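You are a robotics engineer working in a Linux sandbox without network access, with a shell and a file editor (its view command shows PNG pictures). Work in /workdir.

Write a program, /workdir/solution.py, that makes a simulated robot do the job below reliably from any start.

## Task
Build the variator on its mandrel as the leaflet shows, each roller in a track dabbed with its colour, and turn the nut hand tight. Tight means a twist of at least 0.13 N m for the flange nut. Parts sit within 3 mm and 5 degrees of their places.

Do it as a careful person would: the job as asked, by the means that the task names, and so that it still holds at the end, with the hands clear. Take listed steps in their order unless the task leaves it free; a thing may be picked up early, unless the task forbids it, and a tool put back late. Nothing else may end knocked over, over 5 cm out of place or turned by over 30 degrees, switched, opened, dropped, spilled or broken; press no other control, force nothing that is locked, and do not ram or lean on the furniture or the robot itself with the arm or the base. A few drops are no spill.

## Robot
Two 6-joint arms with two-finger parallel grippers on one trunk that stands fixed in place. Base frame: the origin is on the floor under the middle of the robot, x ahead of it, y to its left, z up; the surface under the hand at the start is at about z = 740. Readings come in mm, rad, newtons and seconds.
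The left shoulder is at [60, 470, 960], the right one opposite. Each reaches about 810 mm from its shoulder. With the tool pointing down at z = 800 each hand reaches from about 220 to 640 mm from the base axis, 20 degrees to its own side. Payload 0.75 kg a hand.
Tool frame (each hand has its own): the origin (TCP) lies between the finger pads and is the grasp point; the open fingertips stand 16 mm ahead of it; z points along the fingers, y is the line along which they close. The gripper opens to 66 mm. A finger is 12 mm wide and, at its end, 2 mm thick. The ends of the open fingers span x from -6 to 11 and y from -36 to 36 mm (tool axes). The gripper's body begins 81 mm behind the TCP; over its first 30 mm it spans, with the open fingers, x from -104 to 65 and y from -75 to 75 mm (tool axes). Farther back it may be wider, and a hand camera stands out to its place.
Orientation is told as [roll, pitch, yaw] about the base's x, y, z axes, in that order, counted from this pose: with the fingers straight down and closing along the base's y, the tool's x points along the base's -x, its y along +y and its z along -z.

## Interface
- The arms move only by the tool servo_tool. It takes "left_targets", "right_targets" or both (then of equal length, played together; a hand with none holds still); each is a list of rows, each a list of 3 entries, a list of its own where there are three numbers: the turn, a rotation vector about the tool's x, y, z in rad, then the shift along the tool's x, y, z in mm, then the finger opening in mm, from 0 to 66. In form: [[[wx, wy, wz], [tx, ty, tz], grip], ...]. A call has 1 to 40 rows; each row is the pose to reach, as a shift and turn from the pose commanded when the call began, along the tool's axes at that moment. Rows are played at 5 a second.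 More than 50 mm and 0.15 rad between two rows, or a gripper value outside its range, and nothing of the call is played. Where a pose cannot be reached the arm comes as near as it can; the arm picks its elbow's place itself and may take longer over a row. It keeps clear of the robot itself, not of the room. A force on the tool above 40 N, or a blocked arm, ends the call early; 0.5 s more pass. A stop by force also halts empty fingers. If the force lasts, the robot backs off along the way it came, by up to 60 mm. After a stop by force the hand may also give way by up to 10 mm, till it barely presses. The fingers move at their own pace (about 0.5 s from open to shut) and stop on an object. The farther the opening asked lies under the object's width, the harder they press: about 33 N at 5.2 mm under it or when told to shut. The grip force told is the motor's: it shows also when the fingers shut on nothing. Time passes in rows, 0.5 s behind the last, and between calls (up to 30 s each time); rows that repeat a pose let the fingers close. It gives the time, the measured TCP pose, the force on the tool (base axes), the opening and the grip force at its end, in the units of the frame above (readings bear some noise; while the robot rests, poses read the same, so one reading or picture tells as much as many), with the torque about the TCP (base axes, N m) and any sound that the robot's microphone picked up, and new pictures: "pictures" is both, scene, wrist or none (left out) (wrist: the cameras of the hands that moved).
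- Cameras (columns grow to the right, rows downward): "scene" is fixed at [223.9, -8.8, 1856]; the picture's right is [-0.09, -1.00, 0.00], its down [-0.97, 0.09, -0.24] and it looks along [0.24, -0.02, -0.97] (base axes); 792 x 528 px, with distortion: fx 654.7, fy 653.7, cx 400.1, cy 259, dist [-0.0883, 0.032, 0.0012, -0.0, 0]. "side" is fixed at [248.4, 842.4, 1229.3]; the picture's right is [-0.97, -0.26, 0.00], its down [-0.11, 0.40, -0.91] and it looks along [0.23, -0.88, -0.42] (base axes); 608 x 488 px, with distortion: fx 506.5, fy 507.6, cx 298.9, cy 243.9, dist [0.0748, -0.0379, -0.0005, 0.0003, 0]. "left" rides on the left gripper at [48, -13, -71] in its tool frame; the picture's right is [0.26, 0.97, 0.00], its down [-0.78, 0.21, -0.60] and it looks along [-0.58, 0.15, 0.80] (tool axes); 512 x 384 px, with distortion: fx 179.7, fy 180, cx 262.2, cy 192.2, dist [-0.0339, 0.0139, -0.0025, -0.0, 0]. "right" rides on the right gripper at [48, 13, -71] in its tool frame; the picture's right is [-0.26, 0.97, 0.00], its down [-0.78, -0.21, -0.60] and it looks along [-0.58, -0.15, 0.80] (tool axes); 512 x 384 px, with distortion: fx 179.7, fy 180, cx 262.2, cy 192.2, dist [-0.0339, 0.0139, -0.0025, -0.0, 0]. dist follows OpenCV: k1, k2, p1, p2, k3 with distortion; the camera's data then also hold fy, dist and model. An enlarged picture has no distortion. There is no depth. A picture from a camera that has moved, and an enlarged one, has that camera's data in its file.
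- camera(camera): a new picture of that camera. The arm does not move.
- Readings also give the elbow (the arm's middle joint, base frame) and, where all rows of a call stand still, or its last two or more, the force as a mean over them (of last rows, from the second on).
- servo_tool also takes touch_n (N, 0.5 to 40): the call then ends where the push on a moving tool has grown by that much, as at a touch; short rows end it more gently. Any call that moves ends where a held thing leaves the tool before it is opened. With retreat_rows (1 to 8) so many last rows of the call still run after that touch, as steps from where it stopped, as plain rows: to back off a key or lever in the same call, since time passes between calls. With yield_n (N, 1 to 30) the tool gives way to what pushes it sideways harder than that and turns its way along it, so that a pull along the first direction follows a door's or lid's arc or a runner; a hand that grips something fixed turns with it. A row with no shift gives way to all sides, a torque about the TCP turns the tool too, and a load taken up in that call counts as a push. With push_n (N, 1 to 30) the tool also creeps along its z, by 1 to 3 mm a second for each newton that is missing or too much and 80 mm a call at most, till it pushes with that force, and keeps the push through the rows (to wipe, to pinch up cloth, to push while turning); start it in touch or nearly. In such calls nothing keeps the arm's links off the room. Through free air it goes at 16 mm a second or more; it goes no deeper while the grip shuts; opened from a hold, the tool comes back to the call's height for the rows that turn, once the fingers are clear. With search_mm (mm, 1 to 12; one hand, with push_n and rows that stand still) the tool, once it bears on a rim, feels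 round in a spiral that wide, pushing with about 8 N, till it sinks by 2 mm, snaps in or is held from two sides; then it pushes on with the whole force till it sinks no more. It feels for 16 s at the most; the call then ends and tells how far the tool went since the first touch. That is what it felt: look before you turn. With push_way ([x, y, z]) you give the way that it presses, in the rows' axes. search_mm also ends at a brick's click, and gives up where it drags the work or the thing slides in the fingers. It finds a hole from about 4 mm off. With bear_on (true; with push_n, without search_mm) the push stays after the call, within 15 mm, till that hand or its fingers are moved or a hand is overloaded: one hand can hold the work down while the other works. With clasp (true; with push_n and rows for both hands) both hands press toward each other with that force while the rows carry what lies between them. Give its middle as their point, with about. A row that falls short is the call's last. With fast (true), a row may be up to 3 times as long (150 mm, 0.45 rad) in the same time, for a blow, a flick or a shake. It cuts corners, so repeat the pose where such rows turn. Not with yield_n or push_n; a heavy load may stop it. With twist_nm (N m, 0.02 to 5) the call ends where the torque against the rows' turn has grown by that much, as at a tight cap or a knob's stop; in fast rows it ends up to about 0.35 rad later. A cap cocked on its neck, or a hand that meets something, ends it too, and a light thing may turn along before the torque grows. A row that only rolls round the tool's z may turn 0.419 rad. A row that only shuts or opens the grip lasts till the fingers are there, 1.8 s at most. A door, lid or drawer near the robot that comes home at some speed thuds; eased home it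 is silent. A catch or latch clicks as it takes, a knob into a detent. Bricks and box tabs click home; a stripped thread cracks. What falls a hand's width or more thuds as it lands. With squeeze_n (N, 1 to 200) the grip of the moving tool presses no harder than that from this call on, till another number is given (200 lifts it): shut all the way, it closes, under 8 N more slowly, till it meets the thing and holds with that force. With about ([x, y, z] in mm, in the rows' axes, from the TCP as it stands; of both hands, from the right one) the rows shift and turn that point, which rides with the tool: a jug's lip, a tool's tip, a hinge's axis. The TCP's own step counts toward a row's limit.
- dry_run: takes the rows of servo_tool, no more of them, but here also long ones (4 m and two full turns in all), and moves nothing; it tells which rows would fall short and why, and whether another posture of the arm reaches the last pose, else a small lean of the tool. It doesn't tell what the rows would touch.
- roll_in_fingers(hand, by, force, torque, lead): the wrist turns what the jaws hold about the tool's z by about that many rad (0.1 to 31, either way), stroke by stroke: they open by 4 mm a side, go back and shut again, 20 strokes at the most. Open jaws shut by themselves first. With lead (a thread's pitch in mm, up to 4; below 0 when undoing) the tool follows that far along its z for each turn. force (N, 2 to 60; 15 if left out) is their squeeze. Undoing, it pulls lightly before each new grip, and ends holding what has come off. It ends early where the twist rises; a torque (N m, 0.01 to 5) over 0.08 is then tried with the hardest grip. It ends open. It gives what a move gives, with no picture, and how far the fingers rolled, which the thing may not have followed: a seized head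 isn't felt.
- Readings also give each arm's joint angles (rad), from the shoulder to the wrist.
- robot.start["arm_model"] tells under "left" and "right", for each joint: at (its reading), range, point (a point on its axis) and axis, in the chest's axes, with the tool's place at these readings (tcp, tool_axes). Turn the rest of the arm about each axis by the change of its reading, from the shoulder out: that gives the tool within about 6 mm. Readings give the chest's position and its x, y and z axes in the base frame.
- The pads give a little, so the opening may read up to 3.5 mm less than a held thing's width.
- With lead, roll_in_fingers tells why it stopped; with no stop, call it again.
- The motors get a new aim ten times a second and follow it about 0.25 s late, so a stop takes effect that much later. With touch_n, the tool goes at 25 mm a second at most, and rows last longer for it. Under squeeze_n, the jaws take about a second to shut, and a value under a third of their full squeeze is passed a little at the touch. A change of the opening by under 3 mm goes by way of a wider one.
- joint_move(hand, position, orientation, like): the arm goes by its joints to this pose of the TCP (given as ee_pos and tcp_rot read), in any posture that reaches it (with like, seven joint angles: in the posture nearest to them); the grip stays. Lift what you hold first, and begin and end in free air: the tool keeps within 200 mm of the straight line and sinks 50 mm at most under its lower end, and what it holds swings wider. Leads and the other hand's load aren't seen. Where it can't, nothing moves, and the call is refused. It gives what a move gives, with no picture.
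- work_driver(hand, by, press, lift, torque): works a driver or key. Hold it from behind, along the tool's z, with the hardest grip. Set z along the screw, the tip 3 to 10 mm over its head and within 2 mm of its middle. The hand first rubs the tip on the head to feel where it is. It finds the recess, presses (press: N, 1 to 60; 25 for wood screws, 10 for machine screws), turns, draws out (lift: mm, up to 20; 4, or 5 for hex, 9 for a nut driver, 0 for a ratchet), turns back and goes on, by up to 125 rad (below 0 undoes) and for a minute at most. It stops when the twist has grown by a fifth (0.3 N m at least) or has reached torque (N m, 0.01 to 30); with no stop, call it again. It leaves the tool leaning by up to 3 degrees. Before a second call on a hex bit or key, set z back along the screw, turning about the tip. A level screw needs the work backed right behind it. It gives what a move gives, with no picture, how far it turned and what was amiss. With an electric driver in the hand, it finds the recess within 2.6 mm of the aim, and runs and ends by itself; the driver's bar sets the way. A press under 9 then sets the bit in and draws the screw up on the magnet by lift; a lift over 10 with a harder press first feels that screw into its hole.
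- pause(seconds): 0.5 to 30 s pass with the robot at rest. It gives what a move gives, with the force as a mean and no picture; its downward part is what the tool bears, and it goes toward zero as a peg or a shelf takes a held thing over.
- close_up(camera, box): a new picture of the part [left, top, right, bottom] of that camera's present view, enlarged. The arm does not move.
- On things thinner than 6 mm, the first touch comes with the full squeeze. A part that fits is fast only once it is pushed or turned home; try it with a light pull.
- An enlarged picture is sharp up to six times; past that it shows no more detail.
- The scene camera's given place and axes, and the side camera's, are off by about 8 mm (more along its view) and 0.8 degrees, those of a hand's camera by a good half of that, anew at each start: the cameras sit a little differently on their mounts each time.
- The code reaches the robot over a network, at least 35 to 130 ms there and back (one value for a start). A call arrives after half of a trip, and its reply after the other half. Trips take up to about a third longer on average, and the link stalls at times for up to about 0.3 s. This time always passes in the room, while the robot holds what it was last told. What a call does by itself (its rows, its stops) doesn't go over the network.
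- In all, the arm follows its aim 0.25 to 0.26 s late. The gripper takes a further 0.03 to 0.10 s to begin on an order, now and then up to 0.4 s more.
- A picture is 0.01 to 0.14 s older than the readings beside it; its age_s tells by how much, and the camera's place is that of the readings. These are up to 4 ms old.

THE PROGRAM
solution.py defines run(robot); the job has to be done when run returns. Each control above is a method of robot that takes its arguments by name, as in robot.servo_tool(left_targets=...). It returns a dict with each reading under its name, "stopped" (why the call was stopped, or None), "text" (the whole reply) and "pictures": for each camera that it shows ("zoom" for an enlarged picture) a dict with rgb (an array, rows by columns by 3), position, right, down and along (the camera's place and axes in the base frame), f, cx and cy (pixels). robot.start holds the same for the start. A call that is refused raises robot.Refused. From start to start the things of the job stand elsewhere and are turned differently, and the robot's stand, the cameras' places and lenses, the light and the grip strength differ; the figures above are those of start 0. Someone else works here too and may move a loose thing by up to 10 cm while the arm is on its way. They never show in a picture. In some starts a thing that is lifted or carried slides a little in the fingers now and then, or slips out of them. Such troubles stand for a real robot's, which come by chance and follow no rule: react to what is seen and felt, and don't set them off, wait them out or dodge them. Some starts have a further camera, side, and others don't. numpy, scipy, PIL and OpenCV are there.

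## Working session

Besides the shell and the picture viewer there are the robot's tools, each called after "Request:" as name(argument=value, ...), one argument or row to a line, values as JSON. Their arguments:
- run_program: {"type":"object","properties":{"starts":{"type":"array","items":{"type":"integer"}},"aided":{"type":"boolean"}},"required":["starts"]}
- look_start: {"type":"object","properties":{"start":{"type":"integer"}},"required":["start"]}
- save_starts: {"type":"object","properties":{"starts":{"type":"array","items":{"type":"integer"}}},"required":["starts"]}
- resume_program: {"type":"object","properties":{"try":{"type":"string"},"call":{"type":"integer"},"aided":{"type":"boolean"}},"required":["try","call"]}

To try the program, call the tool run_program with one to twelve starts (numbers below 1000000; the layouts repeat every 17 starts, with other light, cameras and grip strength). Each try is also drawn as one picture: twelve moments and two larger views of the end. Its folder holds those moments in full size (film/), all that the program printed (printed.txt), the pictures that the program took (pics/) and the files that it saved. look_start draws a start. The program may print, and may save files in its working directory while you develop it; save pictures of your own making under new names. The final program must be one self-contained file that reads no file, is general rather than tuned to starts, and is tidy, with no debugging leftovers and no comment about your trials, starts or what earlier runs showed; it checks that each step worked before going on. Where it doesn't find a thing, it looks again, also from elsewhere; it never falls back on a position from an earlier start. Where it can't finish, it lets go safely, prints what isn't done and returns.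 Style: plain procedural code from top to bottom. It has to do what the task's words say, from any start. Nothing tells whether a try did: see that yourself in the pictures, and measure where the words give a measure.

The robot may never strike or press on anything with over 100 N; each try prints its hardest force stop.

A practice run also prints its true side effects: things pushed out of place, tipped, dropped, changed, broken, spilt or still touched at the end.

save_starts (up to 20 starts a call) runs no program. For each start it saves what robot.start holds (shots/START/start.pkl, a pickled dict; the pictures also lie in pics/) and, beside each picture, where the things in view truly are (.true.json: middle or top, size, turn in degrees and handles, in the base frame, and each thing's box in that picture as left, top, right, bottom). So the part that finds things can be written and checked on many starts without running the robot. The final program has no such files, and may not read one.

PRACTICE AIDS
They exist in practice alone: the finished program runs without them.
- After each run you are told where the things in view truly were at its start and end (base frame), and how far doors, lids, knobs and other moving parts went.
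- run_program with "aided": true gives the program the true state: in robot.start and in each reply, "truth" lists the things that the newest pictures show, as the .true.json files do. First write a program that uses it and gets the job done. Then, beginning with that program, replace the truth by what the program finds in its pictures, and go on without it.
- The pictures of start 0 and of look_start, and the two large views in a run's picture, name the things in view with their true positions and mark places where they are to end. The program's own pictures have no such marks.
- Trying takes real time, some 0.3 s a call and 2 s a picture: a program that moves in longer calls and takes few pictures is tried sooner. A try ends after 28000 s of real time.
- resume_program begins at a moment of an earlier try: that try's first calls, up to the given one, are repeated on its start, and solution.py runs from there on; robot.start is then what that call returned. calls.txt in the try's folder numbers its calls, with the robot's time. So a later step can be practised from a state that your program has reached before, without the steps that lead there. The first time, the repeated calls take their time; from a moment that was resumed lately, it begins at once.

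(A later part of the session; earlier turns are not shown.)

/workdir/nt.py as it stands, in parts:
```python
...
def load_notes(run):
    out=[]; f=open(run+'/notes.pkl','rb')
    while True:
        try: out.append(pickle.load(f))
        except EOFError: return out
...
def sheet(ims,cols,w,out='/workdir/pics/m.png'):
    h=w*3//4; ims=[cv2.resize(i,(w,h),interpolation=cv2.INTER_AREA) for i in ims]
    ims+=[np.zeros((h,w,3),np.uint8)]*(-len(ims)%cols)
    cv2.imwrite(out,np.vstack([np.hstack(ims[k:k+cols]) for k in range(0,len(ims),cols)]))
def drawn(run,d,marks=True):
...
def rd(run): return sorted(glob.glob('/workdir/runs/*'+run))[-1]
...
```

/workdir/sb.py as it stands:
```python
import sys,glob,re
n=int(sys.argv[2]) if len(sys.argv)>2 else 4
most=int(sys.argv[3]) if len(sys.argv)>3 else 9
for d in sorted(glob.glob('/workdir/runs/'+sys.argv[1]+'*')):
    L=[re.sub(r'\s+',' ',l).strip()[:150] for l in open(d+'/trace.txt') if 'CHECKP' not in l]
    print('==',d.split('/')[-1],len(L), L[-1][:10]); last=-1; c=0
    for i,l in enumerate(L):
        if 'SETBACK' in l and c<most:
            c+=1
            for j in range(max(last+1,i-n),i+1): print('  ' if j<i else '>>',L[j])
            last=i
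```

```bash
cd /workdir/dev; cat i_do.py
```

```text
# ---------------------------------------------------------------- watching the parts and the work

def alike(k, poses, T):
    """Of the poses and those that look the same for a kind of part, the one nearest to T."""
    poses = (np.reshape(poses, (-1, 1, 4, 4)) @ k["same"]).reshape(-1, 4, 4)
    return poses[np.linalg.norm(mismatch(T, poses, k["shape"]["middle"]) * [1, 1, 1, 20, 20, 20], axis=1).argmin()]


def apart(part, T):
    """By how many mm a pose differs from the one believed for a part."""
    return np.linalg.norm(mismatch(part["T"], T, part["shape"]["middle"]) * [1, 1, 1, 25, 25, 25])


def see_loose(h, part):
    """Looks at a part that lies under the hand and corrects its pose; gives by how much."""
    k, X = part["kind"], middle_of(part)
    v = look(h, X, k["shape"]["radius"] + 12)
    score, T = match([v], k, [part["T"]], 8, others(part))
    if score < 0.62:
        score, T = max((score, T), match([v], k, rest_guesses(k, X), 14, others(part)), key=lambda r: r[0])
    note("loose " + k["name"], v, [(k["shape"], T)], score)  #D
    if score < 0.48:
        part.update(T=None, last=X)
        raise Setback("the " + k["name"] + " is not where it was")
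    T = alike(k, T, part["T"])
    say("  moved", mismatch(part["T"], T, k["shape"]["middle"]) * [1, 1, 1, 57, 57, 57])  #D
    change, part["T"] = apart(part, T), T
    return change


def see_held(h):
    """Looks how the part sits in the fingers; gives by how much that differs from what was believed."""
    part = ARM[h]["held"]
    k, m = part["kind"], part["shape"]
    part["T"] = here(h) @ part["in_hand"]
    v = look(h, middle_of(part), m["radius"] + 7)
    part["T"], solids = v["tool"] @ part["in_hand"], others(part)
    axes = np.kron(np.eye(2), v["tool"][:3, :3])
    belief = axes @ np.diag(1 / np.r_[1.5, 0.4, 1.5, np.radians([2, 8, 3])] ** 2) @ axes.T
    starts = [part["T"] @ pose(R=rz(np.radians(a))) for a in ((0, -5, 5) if k is GEAR else (0,))]
    score, T = best_fit([v], m, starts, solids, belief, share=0.4)
    if score < 0.55:
        pad = apply(v["tool"], part["grip"]["pad"])
        guesses = [nudge(G, np.r_[0, 0, 0, a * v["tool"][:3, 1]], pad) for G in starts for a in np.radians(np.arange(-45, 46, 7.5))]
        starts = [G for _, G in search(v, m, guesses, 6, solids, 3)[:5]] or starts
        score, T = max((score, T), best_fit([v], m, starts, solids, belief / 4, share=0.4), key=lambda r: r[0])
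    note("held " + k["name"], v, [(m, T)], score)  #D
    if score < 0.35:
        return 0.0
    say("  slid", mismatch(part["in_hand"], inv(v["tool"]) @ T, m["middle"]) * [1, 1, 1, 57, 57, 57], "width", ARM[h]["width"])  #D
    change = apart(part, T)
    part.update(T=T, in_hand=inv(v["tool"]) @ T)
    part["grip"] = dict(part["grip"], G=inv(part["in_hand"]))
    return change


def move_work(T):
    """Takes the mandrel, with all that is on it, to stand at T."""
    step = T @ inv(MANDREL["T"])
    for thing in [MANDREL] + [p for p in PARTS if p["seated"]]:
        thing["T"] = step @ thing["T"]


def see_work(h):
    """Looks at the mandrel and what turns on it, and corrects the poses of those that are in sight."""
    v, scores = look(h, apply(MANDREL["T"], [0, 0, 70]), 85), []
    for thing in [MANDREL] + [p for p in PARTS if p["seated"] and is_any(p["kind"], PULLEY, PLATE)]:
        m, solids = thing["shape"], others(thing)
        if len(seen_edges(v, m, thing["T"], solids)[0]) < 60:
            continue
        if thing is MANDREL:
            score, T = best_fit([v], m, [thing["T"]], solids, spread(1, 0.2, 0.03, 1), share=0)
        else:
            score, T = best_fit([v], m, [thing["T"] @ pose(R=rz(a)) for a in np.radians([0, -3, 3, -7, 7])], solids, spread(0.6, 0.2, 0.3, 5), share=0)
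        note("work " + thing.get("kind", dict(name="mandrel"))["name"], v, [(m, T)], score)  #D
        say("  off", mismatch(thing["T"], T, np.zeros(3)) * [1, 1, 1, 57, 57, 57])  #D
        scores.append(score)
        if score > 0.45 and thing is MANDREL:
            move_work(T)
        elif score > 0.45:
            off = (T - MANDREL["T"])[:3, 3] * [1, 1, 0]
            move_work(shifted(MANDREL["T"], unit(off) * max(np.linalg.norm(off) - 0.8, 0)))
            step = T @ inv(thing["T"])
            for p in [thing] + [p for p in parts_of(ROLLER if thing["kind"] is PULLEY else SLIDER) if p["seated"]]:
                p["T"] = step @ p["T"]
    if max(scores, default=1) < 0.45:
        W["work in doubt"] = True
        raise Setback("the mandrel is not where it was")
    return v


def read_dabs():
    """Notes which colour each track of the seated pulley face is dabbed with."""
    face, blueness, earlier = parts_of(PULLEY)[0], np.zeros(6), []
    while np.count_nonzero(blueness) < 5 and len(earlier) < 4:
        v = see_work(go_to_see(middle_of(face), 190, earlier, 900))
        for n, a in enumerate(TRACKS):
            X = apply(face["T"] @ pose(R=rz(a)), DAB + 2.2 * np.array([(0, 0, 0), (0, 1, 0), (0, -1, 0), (0.74, 0, 0.68), (-0.74, 0, -0.68)]) + 0.2 * UP)
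            X = X[in_sight(v, X, others())]
            if len(X) > 1:
                blueness[n] += np.diff(tint(np.median(sample(v, project(v, X)[0][None])[0], 0)))[0]
    say("dabs", blueness)  #D
    face["dabs"] = ["blue" if b > np.median(blueness) else "yellow" for b in blueness]


def is_home(k, T, goal):
    miss = mismatch(goal, alike(k, T, goal), k["shape"]["middle"])
    askew = np.linalg.norm(miss[3:] if k is SLIDER else np.cross(T[:3, 2], goal[:3, 2]))
    return np.hypot(*miss[:2]) < 3 and abs(miss[2]) < 3.2 and askew < 0.12


def see_seated(h, part, felt):
    """Looks whether a part has reached its seat. One look will do if the hand has felt it go down, else it takes two sides."""
    k, m = part["kind"], part["shape"]
    goal, part["goal"], part["T"] = part["goal"], None, None
    earlier, views = [here(h)], []
    for n in range(3):
        if n or not felt:
            h = go_to_see(apply(goal, m["middle"]), 130 + m["radius"], earlier)
        if is_any(k, ROLLER, SLIDER):
            see_work(h)
            goal = alike(k, goals_for(part), goal)
        X, solids = apply(goal, m["middle"]), others(part)
        views.insert(0, look(h, X, m["radius"] + (12 if felt and not n else 35)))
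        shrink, score = int(np.clip(pixels_per_mm(views[0], goal) * 0.6, 1, 6)), 0
        if felt:
            starts = [goal @ pose(R=rz(a)) for a in (0, -0.06, 0.06)]
            starts += [T for _, T in search(views[0], m, starts[:1], 2.5, solids, shrink)]
            score, T = best_fit(views[:1], m, starts, solids, spread(1, 1, 0.7, 5), share=0.25)
        if n and not (score > 0.45 and is_home(k, T, goal)):
            guesses = [L for z in np.arange(0, k["mouth"] - k["seat"] + 5, 4) for L in leaning(shifted(goal, z * UP), 0.3, X + z * UP)]
            starts = [goal] + [T for _, T in search(views[0], m, guesses, 10, solids, shrink)[:6]]
            score, T = best_fit(views, m, starts, solids, spread(3, 3, 8, 15), share=0.25)
            part["T"] = T if score > 0.55 else None
        if score:  #D
            note("seated " + k["name"], views[0], [(m, T)], score)  #D
            say("  off", mismatch(goal, T, m["middle"]) * [1, 1, 1, 57, 57, 57])  #D
        if score > 0.45 and is_home(k, T, goal):
            return part.update(T=T, seated=True, last=None)
    raise Setback("the " + k["name"] + " is not in its seat")


# ---------------------------------------------------------------- handling the parts

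def rise(h, height, **options):
    return go(h, plumb(h, here(h), height)[1:], stride=15, **options)


def descend(h, T, point, near=1.3):
    """Brings the tool down to a pose, and tries anew where it lands too far off."""
    for n in range(5):
        miss = settle(h, T, point)
        say("  settled", miss)  #D
        if miss[2] < -3:
            raise Setback("the hand met something on its way down")
        if np.hypot(*miss[:2]) < near + 0.15 * n and abs(miss[2]) < 1.5 + 0.15 * n:
            return


def creep(h, point, to, via=None):
    """Lets a point of the tool creep down toward a place till it meets something; gives how far above the place it ends."""
    arm = ARM[h]
    while True:
        at, lead = apply(here(h), point), arm["lead"]
        left = at[2] - to[2]
        way = via - at if via is not None and at[2] > via[2] + 6 else np.append((to - at)[:2], -np.clip(left, 15, 25))
        way = unit(way) @ forward(h, arm["q"] + lead)[:3, :3]
        reply = go_on(stay(h, int(np.clip(left / 3 + 2, 3, 8 if via is None else 5)), push_n=4.5, push_way=way.tolist()))
        arm["lead"] = lead
        went = at[2] - apply(here(h), point)[2]
        say("  crept to", apply(here(h), point) - to, "force", reply[h + "_ft_force"])  #D
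        if left - went < -1.5 or went < 0.4:
            return left - went


def close_on(h, width):
    set_fingers(h, 0)
    say("  closed", ARM[h]["width"], "for", width)  #D
    if not width - 4.5 < ARM[h]["width"] < width + 2.5:
        raise Setback("the fingers did not close on the part")


def way_out(part):
    """The shift to the side that a part needs before it can be lifted past its neighbours."""
    solids = [(p["shape"], p["T"]) for p in PARTS if p is not part and p["T"] is not None and not p["seated"]]
    shifts = [np.zeros(3)] + [8 * rz(a)[:, 0] for a in np.arange(8) * np.pi / 4]
    room = [clearance(shifted(part["T"], d + np.arange(2, 30, 1.5)[:, None] * UP), part_points(part), solids, floor=False) for d in shifts]
    return shifts[0 if room[0] > 0 else np.argmax(room)]


def pick(part, leg):
    """Takes a part up, unless a close look shows that it needs another grip."""
    h, grip = leg["hand"], leg["grip"]
    ARM[h]["grip"] = min(leg["opening"], 66)
    travel(h, within_reach(h, shifted(skewed(part, leg["skew"]) @ grip["G"], 40 * UP)))
    if see_loose(h, part) > 3.5:
        return
    descend(h, skewed(part, leg["skew"]) @ grip["G"], grip["pad"])
    close_on(h, grip["width"])
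    in_hand = inv(here(h)) @ skewed(part, leg["skew"])
    in_hand[1, 3] = inv(grip["G"])[1, 3]
    part.update(in_hand=in_hand, grip=grip, width=ARM[h]["width"], origin=skewed(part, leg["skew"]))
    ARM[h]["held"] = part
    aside = way_out(part)
    if aside.any():
        go(h, [joints_for(h, shifted(here(h), aside + UP))], stride=4)
    rise(h, 35)
    see_held(h)


def let_go(h, opening, height):
    ARM[h]["held"] = None
    set_fingers(h, opening)
    rise(h, height)


def put_aside(part, leg):
    """Puts the held part down on the table, to be taken up another way."""
    h, k = leg["hand"], part["kind"]
    part["goal"] = None
    travel(h, within_reach(h, shifted(leg["to"] @ inv(part["in_hand"]), 35 * UP)))
    if see_held(h) > 3.5:
        return
    point = apply(part["in_hand"], k["shape"]["middle"])
    descend(h, shifted(leg["to"] @ inv(part["in_hand"]), (leg["lift"] + 1.3) * UP), point, 2.5)
    let_go(h, leg["release"], 40)
    R = min((leg["to"][:3, :3] @ R.T for R, _ in k["rests"]), key=lambda R: -R[2, 2])
    part["T"] = resting(k["shape"], turn(np.cross(R[:, 2], UP)) @ leg["to"][:3, :3], apply(leg["to"], k["shape"]["middle"]))


def lower_onto(h, part, goal, offset):
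    """Lowers the held part toward its goal, aimed off by an offset outward and sideways; gives how far above the goal it stops."""
    k, m = part["kind"], part["shape"]
    foot = apply(inv(goal), np.append(apply(goal, m["middle"])[:2], apply(goal, m["hull"])[:, 2].min()))
    outward = unit((apply(goal, foot) - MANDREL["T"][:3, 3]) * [1, 1, 0] + [1e-3, 0, 0])
    offset = offset[0] * outward + offset[1] * np.cross(UP, outward)
    over, notch = shifted(goal, offset + (k["mouth"] - k["seat"] + 2.5) * UP), None
    if k is SLIDER:
        plate = parts_of(PLATE)[0]["T"]
        over = shifted(over, -0.8 * outward)
        goal = alike(k, [plate @ pose(R=rz(n * THIRD)) @ pose([44.5, 0, k["seat"] - PLATE["seat"]]) for n in range(3)], goal)
        notch = apply(goal, foot) + offset + 7.5 * UP
    descend(h, over @ inv(part["in_hand"]), apply(part["in_hand"], foot), 0.6 if is_any(k, ROLLER, SLIDER) else 1)
    return creep(h, apply(part["in_hand"], foot), apply(goal, foot), notch)


def fit_on(part, leg):
    """Lowers the held part onto its seat and lets it go; where it catches, tries a little to the side."""
    h, k = leg["hand"], part["kind"]
    part["goal"] = leg["to"]
    for offset in ((0, 0), (0, 0), (0, 0.7), (0, -0.7), (-1, 0), (1, 0), (0, 1.4), (0, -1.4)):
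        travel(h, within_reach(h, shifted(leg["to"] @ inv(part["in_hand"]), rise_over(k) * UP)))
        slid = see_held(h)
        see_work(h)
        goal = part["goal"] = alike(k, goals_for(part), leg["to"])
        if slid > 3.5 or np.linalg.norm((goal - leg["to"])[:3, 3]) > 5:
            return
        left = lower_onto(h, part, goal, offset)
        say("  left", left, "lift", leg["lift"])  #D
        if left < min(leg["lift"] + 6, 0.8 * (k["mouth"] - k["seat"])):
            let_go(h, leg["release"], max(40, 150 + TABLE - apply(here(h), part["grip"]["pad"])[2]))
            part["last"] = goal[:3, 3]
            return see_seated(h, part, True)
    raise Setback("the " + k["name"] + " does not go down")


def spin(angle):
    """Turns the pulley face on its boss, so that the next place to fill comes within reach."""
    plate = parts_of(PLATE)[0]
    part, holds = (plate, PLATE["grips"]) if plate["seated"] else (parts_of(PULLEY)[0], RIM_GRIPS)
    stroke = plan_stroke(part, holds, angle)
    h, grip = stroke["hand"], stroke["grip"]
    say("spin", h, np.degrees(stroke["angle"]), "of", np.degrees(angle))  #D
    ARM[h]["grip"] = stroke["opening"]
    travel(h, within_reach(h, shifted(part["T"] @ grip["G"], 35 * UP)))
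    see_work(h)
    descend(h, part["T"] @ grip["G"], grip["pad"])
    close_on(h, grip["width"])
    start = here(h)
    go(h, list(joints_for(h, about_shaft(np.linspace(0, stroke["angle"], int(abs(stroke["angle"]) / 0.07) + 2)[1:]) @ start)))
    spin_model(yaw_of(here(h) @ inv(start)))
    let_go(h, stroke["opening"], 35)
    see_work(h)
```

```bash
cd /workdir/dev; cat j_job.py; cd /workdir; ls
```

```text
# ---------------------------------------------------------------- turning the nut

PITCH, FLAT = 1.5, np.pi / 3
NUT_HOME = 129.0


def see_nut(h):
    """Looks how the nut stands on the thread; gives its height on the mandrel."""
    nut = parts_of(NUT)[0]
    v = look(h, middle_of(nut), 24)
    starts = [shifted(nut["T"], z * UP) @ pose(R=rz(a)) for z in (0, 2.5) for a in np.radians([0, -15, 15, 30])]
    score, T = best_fit([v], nut["shape"], starts, others(nut, MANDREL), spread(0.5, 2, 3, 15), share=0.2)
    note("nut", v, [(nut["shape"], T)], score)  #D
    T = alike(NUT, T, nut["T"])
    say("  nut at", (inv(MANDREL["T"]) @ T)[:3, 3], "tilt", np.degrees(T[:2, 2]), "yaw", np.degrees(yaw_of(T)), "believed", np.degrees(yaw_of(nut["T"])))  #D
    if score < 0.4:
        raise Setback("the nut is not to be seen on the thread")
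    nut["T"] = pose(np.append(MANDREL["T"][:2, 3], T[2, 3]), rz(yaw_of(T)))
    return T[2, 3] - MANDREL["T"][2, 3]


def swing(h, T, first, last, **options):
    """Swings the tool about the shaft from one angle to another, counted from the pose T."""
    angles = np.linspace(first, last, int(abs(last - first) / 0.12) + 2)[1:]
    return follow(h, list(joints_for(h, about_shaft(angles) @ T)), pace=1, **options)


def tighten():
    """Runs the nut down stroke by stroke, till it has twice withstood the twist at the foot of the thread."""
    nut = parts_of(NUT)[0]
    stroke = plan_stroke(nut, SPANNER_GRIPS, -3.3)
    h, grip, end = stroke["hand"], stroke["grip"], stroke["angle"]
    say("TIGHTEN", h, np.degrees(end), (nut["T"] @ grip["G"])[:3, 2])  #D
    ARM[h]["grip"] = 35
    top = nut["T"] @ grip["G"]
    travel(h, within_reach(h, shifted(top, 35 * UP)))
    see_work(h)
    see_nut(h)
    angle, withstood = None, 0
    for _ in range(70):
        top = shifted(top, apply(nut["T"] @ grip["G"], grip["pad"]) - apply(top, grip["pad"]))
        start = -((np.arctan2(top[1, 1], top[0, 1]) - yaw_of(nut["T"])) % FLAT)
        if angle is None:
            descend(h, about_shaft(start) @ top, grip["pad"])
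        else:
            go_on(swing(h, top, angle, start))
        close_on(h, 18)
        before, yaw = here(h), yaw_of(nut["T"])
        reply = swing(h, shifted(top, -0.3 * UP), start, min(end, start - 0.3), twist_nm=0.3)
        turned = wrap(yaw_of(here(h) @ inv(before)) + np.pi * 0.8) - np.pi * 0.8
        say("  turned", np.degrees([start, turned]), reply["stopped"], reply[h + "_ft_force"], reply[h + "_wrist_torque"], ARM[h]["width"])  #D
        angle = start + turned
        nut["T"] = about_shaft(turned) @ shifted(nut["T"], PITCH * turned / (2 * np.pi) * UP)
        set_fingers(h, 35)
        height = see_nut(h)
        if reply["stopped"] and "torque" not in reply["stopped"]:
            raise Setback(reply["stopped"])
        withstood = (withstood * (abs(wrap(yaw_of(nut["T"]) - yaw)) < 0.2) + 1) * bool(reply["stopped"])
        if withstood >= 2 and height < NUT_HOME + 1.2:
            W["tight"] = True
            return rise(h, 60)
        if withstood == 4:
            break
    raise Setback("the nut does not come tight")


# ---------------------------------------------------------------- setbacks

def get_clear():
    """Notes a part that has left the fingers, and draws the hands up."""
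    for h in HANDS:
        arm, part = ARM[h], ARM[h]["held"]
        if is_parked(h) and not part:
            continue
        stay(h, 3)
        tips = apply(here(h), [3.7, 0, 15.2])
        on_work = MANDREL["T"] is not None and np.linalg.norm((tips - MANDREL["T"][:3, 3])[:2]) < 25 and tips[2] < TABLE + 138
        if part and arm["width"] < (part["width"] - 2 if on_work else 1.5):
            part.update(T=None, last=tips)
            arm["held"] = None
            set_fingers(h, part["width"] + 3)
        elif part:
            part["width"] = arm["width"]
        elif arm["grip"] == 0:
            set_fingers(h, arm["width"] + 6)
        follow(h, plumb(h, here(h), np.clip(TABLE + 170 - tips[2], 20, 100))[1:], stride=15)


def find_work():
    """Finds the mandrel anew, near its last place."""
    m, earlier = MANDREL["shape"], []
    for _ in range(4):
        X = MANDREL["T"][:3, 3] + 45 * UP
        v = look(go_to_see(X, 270, earlier, 935), X, 190)
        loaded = [(p["shape"], inv(MANDREL["T"]) @ p["T"]) for p in PARTS if p["seated"]]
        found = search(v, m, [MANDREL["T"] @ pose(R=rz(a)) for a in np.radians(np.arange(-45, 46, 3))], 120, shrink=3)
        score, T = max((best_fit([v], m, [T], [(s, T @ on) for s, on in loaded], spread(5, 0.2, 0.03, 5), share=0.1)
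                        for T in [MANDREL["T"]] + [T for _, T in found[:4]]), key=lambda r: r[0])
        note("find work", v, [(m, T)], score)  #D
        if score > 0.5:
            W["work in doubt"] = False
            return move_work(T)
    raise Setback("the mandrel was not found again")


def find_again(k):
    """Looks for the missing parts of a kind: where they were last, then over the whole table."""
    for part in parts_of(k):
        if part["T"] is None and part["last"] is not None:
            if part["goal"] is not None and np.linalg.norm((part["last"] - MANDREL["T"][:3, 3])[:2]) < 70:
                return see_seated(HANDS[is_parked("left")], part, False)
            X, part["last"] = np.append(part["last"][:2], TABLE + 9), None
            examine(X, 45, [k])
    if is_any(k, *missing_kinds()):
        views = overview()
        find_parts(views, map_of(views))
    if is_any(k, *missing_kinds()):
        raise Setback("the " + k["name"] + " was not found")


def put_down(h):
    """Lowers what a hand holds onto a free spot of the table, just as it hangs in the fingers."""
    part = ARM[h]["held"]
    poses = [resting(part["shape"], rz(a) @ (here(h) @ part["in_hand"])[:3, :3], X) for X in free_spots(part) for a in np.arange(12) * np.pi / 6]
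    for T in sorted(poses, key=lambda T: strain(h, T @ inv(part["in_hand"]))) + [part["origin"]]:
        cost, how = room_to_leave(part, T @ inv(part["in_hand"]), part["grip"], 40)
        if cost + strain(h, T @ inv(part["in_hand"])) < np.inf:
            return put_aside(part, dict(how, hand=h, to=T))
    raise Setback("no place to put the " + part["kind"]["name"] + " down")


# ---------------------------------------------------------------- the job

def advance(k):
    """Does the next thing that brings a part of this kind nearer to its seat."""
    if k is ROLLER and "dabs" not in parts_of(PULLEY)[0]:
        return read_dabs()
    for h in HANDS:
        part = ARM[h]["held"]
        if part:
            leg = plan(part, goals_for(part), (h, part["grip"]))
            say("PUT", k["name"], h, leg.get("home"), leg["cost"], leg.get("lift"), leg.get("release"))  #D
            if leg["cost"] == np.inf:
                return put_down(h)
            return fit_on(part, leg) if leg["home"] else put_aside(part, leg)
    if is_any(k, *missing_kinds()):
        return find_again(k)
    move = next_move(k)
    say("MOVE", k["name"], move.get("hand"), move["cost"], len(move.get("legs", [])), move.get("opening"))  #D
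    if move["cost"] == np.inf:
        raise Setback("no way to take the " + k["name"])
    return spin(move["turn"]) if "turn" in move else pick(move["part"], move)


def build():
    """Seats the parts in the leaflet's order and tightens the nut; after a setback it gets clear and tries anew."""
    setbacks = 0
    for _ in range(150):
        k = next((p["kind"] for p in PARTS if not p["seated"]), None)
        checkpoint(k["name"] if k else "tighten")  #D
        try:
            if W.get("work in doubt"):
                find_work()
            elif k:
                advance(k)
            else:
                return tighten()
        except Setback as setback:
            say("SETBACK", setback)  #D
            setbacks += 1
            if setbacks > 5:  #D
                raise  #D
            if setbacks > 20:
                raise
            get_clear()
    raise Setback("too many steps")


def withdraw():
    """Puts down what is held and takes the hands away."""
    for _ in range(4):
        try:
            for h in HANDS:
                if ARM[h]["held"]:
                    put_down(h)
            for h in HANDS:
                if not is_parked(h) and not ARM[h]["held"]:
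                    carry(h, PARKED[h])
        except Setback:
            get_clear()
boards.pkl
build.py
cl.py
cs.py
dev
dv.py
fing.pkl
jl.py
lg.py
meas.py
mont.py
nt.py
old
p1.py
p2.py
pics
plot.py
pul.pkl
pul2.pkl
rs.py
runs
s1.py
s10.py
s11.py
s12.py
s13.py
s14.py
s15.py
s2.py
s3.py
s3a.py
s3b.py
s3c.py
s3d.py
s4.py
s5.py
s6.py
s7.py
s8.py
s9.py
sb.py
shots
show_truth.py
solution.py
st.py
start0
sub.py
t1.py
t2.py
t3.py
t4.py
t5.py
t6.py
t7.py
tr.py
tv.py
x1.py
x2.py
x3.py
x4.py
x5.py
xr.py
```

```bash
cd /workdir; python3 sb.py 029 3 5 2>&1 | cut -c1-170 | head -150; cat nt.py
```

```text
== 029_start70 285 363 537 se
   191 280 work sliding pulley face v77 0.78
   191 280 off [ 0.06 -0.39 -0.08 0.09 0.01 -0.15]
   194 284 settled [-1.28 0.88 -4.15]
>> 194 284 SETBACK the hand met something on its way down
   199 289 work sliding pulley face v79 0.76
   199 289 off [-0. 0.03 -0.14 -0.05 0.01 0.04]
   202 293 settled [-1.57 -2.67 -4.16]
>> 202 293 SETBACK the hand met something on its way down
   207 298 work sliding pulley face v81 0.77
   207 298 off [-0.01 -0. 0.09 0.01 0.05 -0.02]
   210 302 settled [-1.07 -0.6 -3.04]
>> 210 302 SETBACK the hand met something on its way down
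   319 451 work sliding pulley face v105 0.3
   319 451 off [-0.49 0.87 0.15 0.01 -0.12 -3.4 ]
   322 455 settled [-0.76 -1.41 -3.54]
>> 322 455 SETBACK the hand met something on its way down
   342 495 slid [ 0.16 0.21 -0.93 0.29 -1.48 0.15] width 13.3
   343 495 work sliding pulley face v110 0.21
   343 495 off [ 0.11 -0.04 0.03 0.07 0.21 0.06]
>> 343 495 SETBACK the mandrel is not where it was
== 029_start71 294 373 612 SE
   344 530 off [-0.43 -2.28 -0.06 -0. -0.02 -0.64]
   344 530 work sliding pulley face v116 0.2
   344 530 off [-0.17 0.77 0.07 0.18 0.24 1.09]
>> 344 530 SETBACK the mandrel is not where it was
   354 556 off [-0.93 -0. 0.21 -0. -0.01 -0.79]
   354 556 work sliding pulley face v119 0.17
   354 556 off [0.45 1.03 0.08 0.06 0.2 3.3 ]
>> 354 556 SETBACK the mandrel is not where it was
   362 578 slid [ 0.11 0.09 -0.31 1.04 -0.08 -0.62] width 12.8
   365 582 settled [0.66 0.25 0.51]
   367 585 MOVE roller None inf 0 None
>> 367 585 SETBACK no way to take the roller
   369 595 MOVE roller None inf 0 None
>> 369 595 SETBACK no way to take the roller
   371 604 MOVE roller None inf 0 None
>> 371 604 SETBACK no way to take the roller
== 029_start74 356 479 747 se
   223 321 work sliding pulley face v86 0.7
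   223 321 off [-0.15 0.04 -0.15 0.18 -0.02 0.18]
   226 324 settled [-0.85 -1.45 -3.26]
>> 226 324 SETBACK the hand met something on its way down
   419 622 slid [ 0.03 -0. 0.04 0. 0.1 0.03] width 29.5
   420 622 work sliding pulley face v127 0.45
   420 622 off [-0.97 1.52 -0.93 0.44 0.35 0.56]
>> 420 622 SETBACK the mandrel is not where it was
   433 655 slid [ 0.08 -0.02 -0.03 0.01 -0.01 0.02] width 29.5
   434 655 work sliding pulley face v132 0.26
   434 655 off [ 1.02 -0.26 -0.01 -0.14 -0.14 2.42]
>> 434 655 SETBACK the mandrel is not where it was
   441 671 find work v134 0.44
   443 677 find work v135 0.47
   445 683 find work v136 0.47
>> 445 683 SETBACK the mandrel was not found again
   453 695 find work v138 0.44
   455 701 find work v139 0.46
   457 706 find work v140 0.46
>> 457 706 SETBACK the mandrel was not found again
== 029_start76 360 527 784 se
   213 315 off [ 0.18 0.03 -0.02 -0. -0.09 -0.4 ]
   216 319 settled [-0.62 -1.08 -0.27]
   219 322 settled [ 0.39 -0.45 -3.19]
>> 219 322 SETBACK the hand met something on its way down
   417 607 off [ 1.2 -2.02 0.32 1.34 -0.11 1.97]
   417 607 MOVE roller right 15.48 1 26
   420 617 loose roller v120 0.35
>> 420 617 SETBACK the roller is not where it was
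   483 685 slid [-0.78 -0.19 1.82 -0.15 -3.77 0.15] width 12.6
   484 685 work sliding pulley face v160 0.31
   484 685 off [-1.03 -0.86 -0.22 0.12 0.38 1.65]
>> 484 685 SETBACK the mandrel is not where it was
   493 713 slid [ 0.99 0.36 -2.06 -0.87 1.55 -1.01] width 12.6
   494 713 work sliding pulley face v163 0.18
   494 713 off [-0.5 -0.12 0.01 -0.02 -0.1 0.31]
>> 494 713 SETBACK the mandrel is not where it was
   501 735 find work v165 0.38
   503 739 find work v166 0.34
   505 742 find work v167 0.44
>> 505 742 SETBACK the mandrel was not found again
== 029_start80 309 405 617 se
   269 394 off [ 0.08 -0.22 -0.09 0. -0.02 0.01]
   272 398 settled [0.25 2.05 3.1 ]
   275 402 settled [ 0.19 0.59 -3.12]
>> 275 402 SETBACK the hand met something on its way down
   280 408 work sliding pulley face v98 0.71
   280 408 off [-0.05 0.04 -0.12 0.12 0.02 -0.06]
   283 411 settled [-0.89 -0.57 -3.29]
>> 283 411 SETBACK the hand met something on its way down
   359 523 slid [-0.24 -0.23 0.24 2.95 0.43 1.12] width 12.8
   360 523 work sliding pulley face v114 0.25
   360 523 off [ 0.33 -0.51 0.46 -0.36 -0.44 0.1 ]
>> 360 523 SETBACK the mandrel is not where it was
   367 541 find work v116 0.41
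   369 547 find work v117 0.32
   371 552 find work v118 0.34
>> 371 552 SETBACK the mandrel was not found again
   379 565 find work v120 0.38
   381 571 find work v121 0.34
   383 575 find work v122 0.28
>> 383 575 SETBACK the mandrel was not found again
== 029_start81 345 511 787 SE
   273 442 PUT sliding pulley face left True 10.21 0 40.9
   275 446 held sliding pulley face v126 0.69
   275 446 slid [-0.01 -0.06 -0.12 0.04 0.04 0.05] width 32.6
>> 277 448 SETBACK the hand met something on its way down
   327 517 work sliding pulley face v141 0.72
   327 517 off [-0.17 0.26 -0.08 0.11 0.08 0.29]
   330 521 settled [-1.19 0.5 -4.48]
>> 330 521 SETBACK the hand met something on its way down
   385 593 work sliding pulley face v155 0.77
   385 593 off [-0.24 0.34 0.13 -0.09 -0.22 -0.29]
   388 597 settled [-1.21 -0.87 -4.01]
>> 388 597 SETBACK the hand met something on its way down
   448 691 slid [-0.25 0.02 0.51 0.03 37.29 -0.75] width 12.6
   449 691 work sliding pulley face v169 0.38
   449 691 off [-0.02 -0.46 0.1 0.01 -0.02 0.14]
>> 449 691 SETBACK the mandrel is not where it was
   457 713 held roller v171 0.34
   458 713 work sliding pulley face v172 0.26
   458 713 off [ 0.26 -0.78 -0.19 0.01 -0.06 2.08]
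>> 458 713 SETBACK the mandrel is not where it was
"""python3 nt.py rundir tagprefix [cols w] [n1,n2..] -> pics/m.png : the notes of a run, with the fitted edges drawn"""
from dv import *
def load_notes(run):
    out=[]; f=open(run+'/notes.pkl','rb')
    while True:
        try: out.append(pickle.load(f))
        except EOFError: return out
def view_of(run,d):
    v=dict(d['view']); rgb=cv2.imread(run+'/v%03d.png'%d['n'])[...,::-1]
    v['rgb']=make_view(dict(rgb=rgb,f=1,cx=0,cy=0),None)['rgb']; v['sharp']=rgb
    v['fingers']=[(fingers_shape(v['width']),v['tool'],-0.8)]
    return v
def sheet(ims,cols,w,out='/workdir/pics/m.png'):
    h=w*3//4; ims=[cv2.resize(i,(w,h),interpolation=cv2.INTER_AREA) for i in ims]
    ims+=[np.zeros((h,w,3),np.uint8)]*(-len(ims)%cols)
    cv2.imwrite(out,np.vstack([np.hstack(ims[k:k+cols]) for k in range(0,len(ims),cols)]))
def drawn(run,d,marks=True):
    v=view_of(run,d); v['name']=''
    items=[(THINGS[i]['shape'],T) for i,T in d['items']]
    rest=[(t['shape'],T) for t,T in zip(THINGS,d['things']) if T is not None and all(np.linalg.norm(T[:3,3]-U[:3,3])>6 or t['shape'] is not m for m,U in items)]
    im=np.ascontiguousarray(v['sharp'][...,::-1])
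    for m,T in items*marks:
        X,D=seen_edges(v,m,T,rest+[it for it in items if it[1] is not T])
        if len(X)==0: continue
        u,n,_=edge_lines(v,apply(T,X),D@T[:3,:3].T); o,w=match_edges(v,u,n,1.0)
        for p,ww in zip(u,w): cv2.circle(im,tuple((p*16).astype(int)),18,(0,255,0) if ww>0.4 else (255,0,255),-1,cv2.LINE_AA,4)
    cv2.putText(im,'%s %d %s %s'%(run.split('start')[-1],d['n'],d['tag'][:22],np.round(np.max(d['score']),2)),(3,22),0,0.8,(0,0,255),2)
    return im
exec(open('/workdir/dev/z_log.py').read().split('def say')[0])
def rd(run): return sorted(glob.glob('/workdir/runs/*'+run))[-1]
def load_ck(run,k=-1):
    restore(pickle.load(open(sorted(glob.glob(run+'/ck*.pkl'))[k],'rb')))
def log_views(run,ns=None):
    V={}
    for d in load_log(run):
        if d['tag']!='close_up': take_in(d); continue
        n=int(d['files']['zoom'][1:4])
        if ns is None or n in ns:
            p=dict(d['pictures']['zoom'],rgb=cv2.imread(run+'/'+d['files']['zoom'])[...,::-1]); V[n]=dict(hand_view(d['args']['camera'],p),n=n,sharp=p['rgb'],name=str(n))
    return V
SV=[1,2,3,4,*range(8,24),*range(27,39)]
if __name__=='__main__':
    ims=[]
    for run in sys.argv[1].split(','):
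        run=sorted(glob.glob('/workdir/runs/*'+run))[-1]
        N=[d for d in load_notes(run) if d['tag'].startswith(sys.argv[2])]
        if len(sys.argv)>5: N=[d for d in N if d['n'] in eval(sys.argv[5]+',')]
        ims+=[drawn(run,d) for d in N]
    print(len(ims)); sheet(ims,int(sys.argv[3]),int(sys.argv[4]))
```

```bash
cd /workdir; python3 - <<'E'
from nt import *
ims=[]
for run,ns in (('029_start74',(127,132)),('029_start76',(160,)),('029_start80',(114,)),('029_start81',(169,)),('029_start70',(110,))):
    r=rd(run)
    for d in load_notes(r):
        if d['n'] in ns and 'pulley' in d['tag']: ims.append(drawn(r,d))
sheet(ims,2,800)
E
```

```text
(no output)
```

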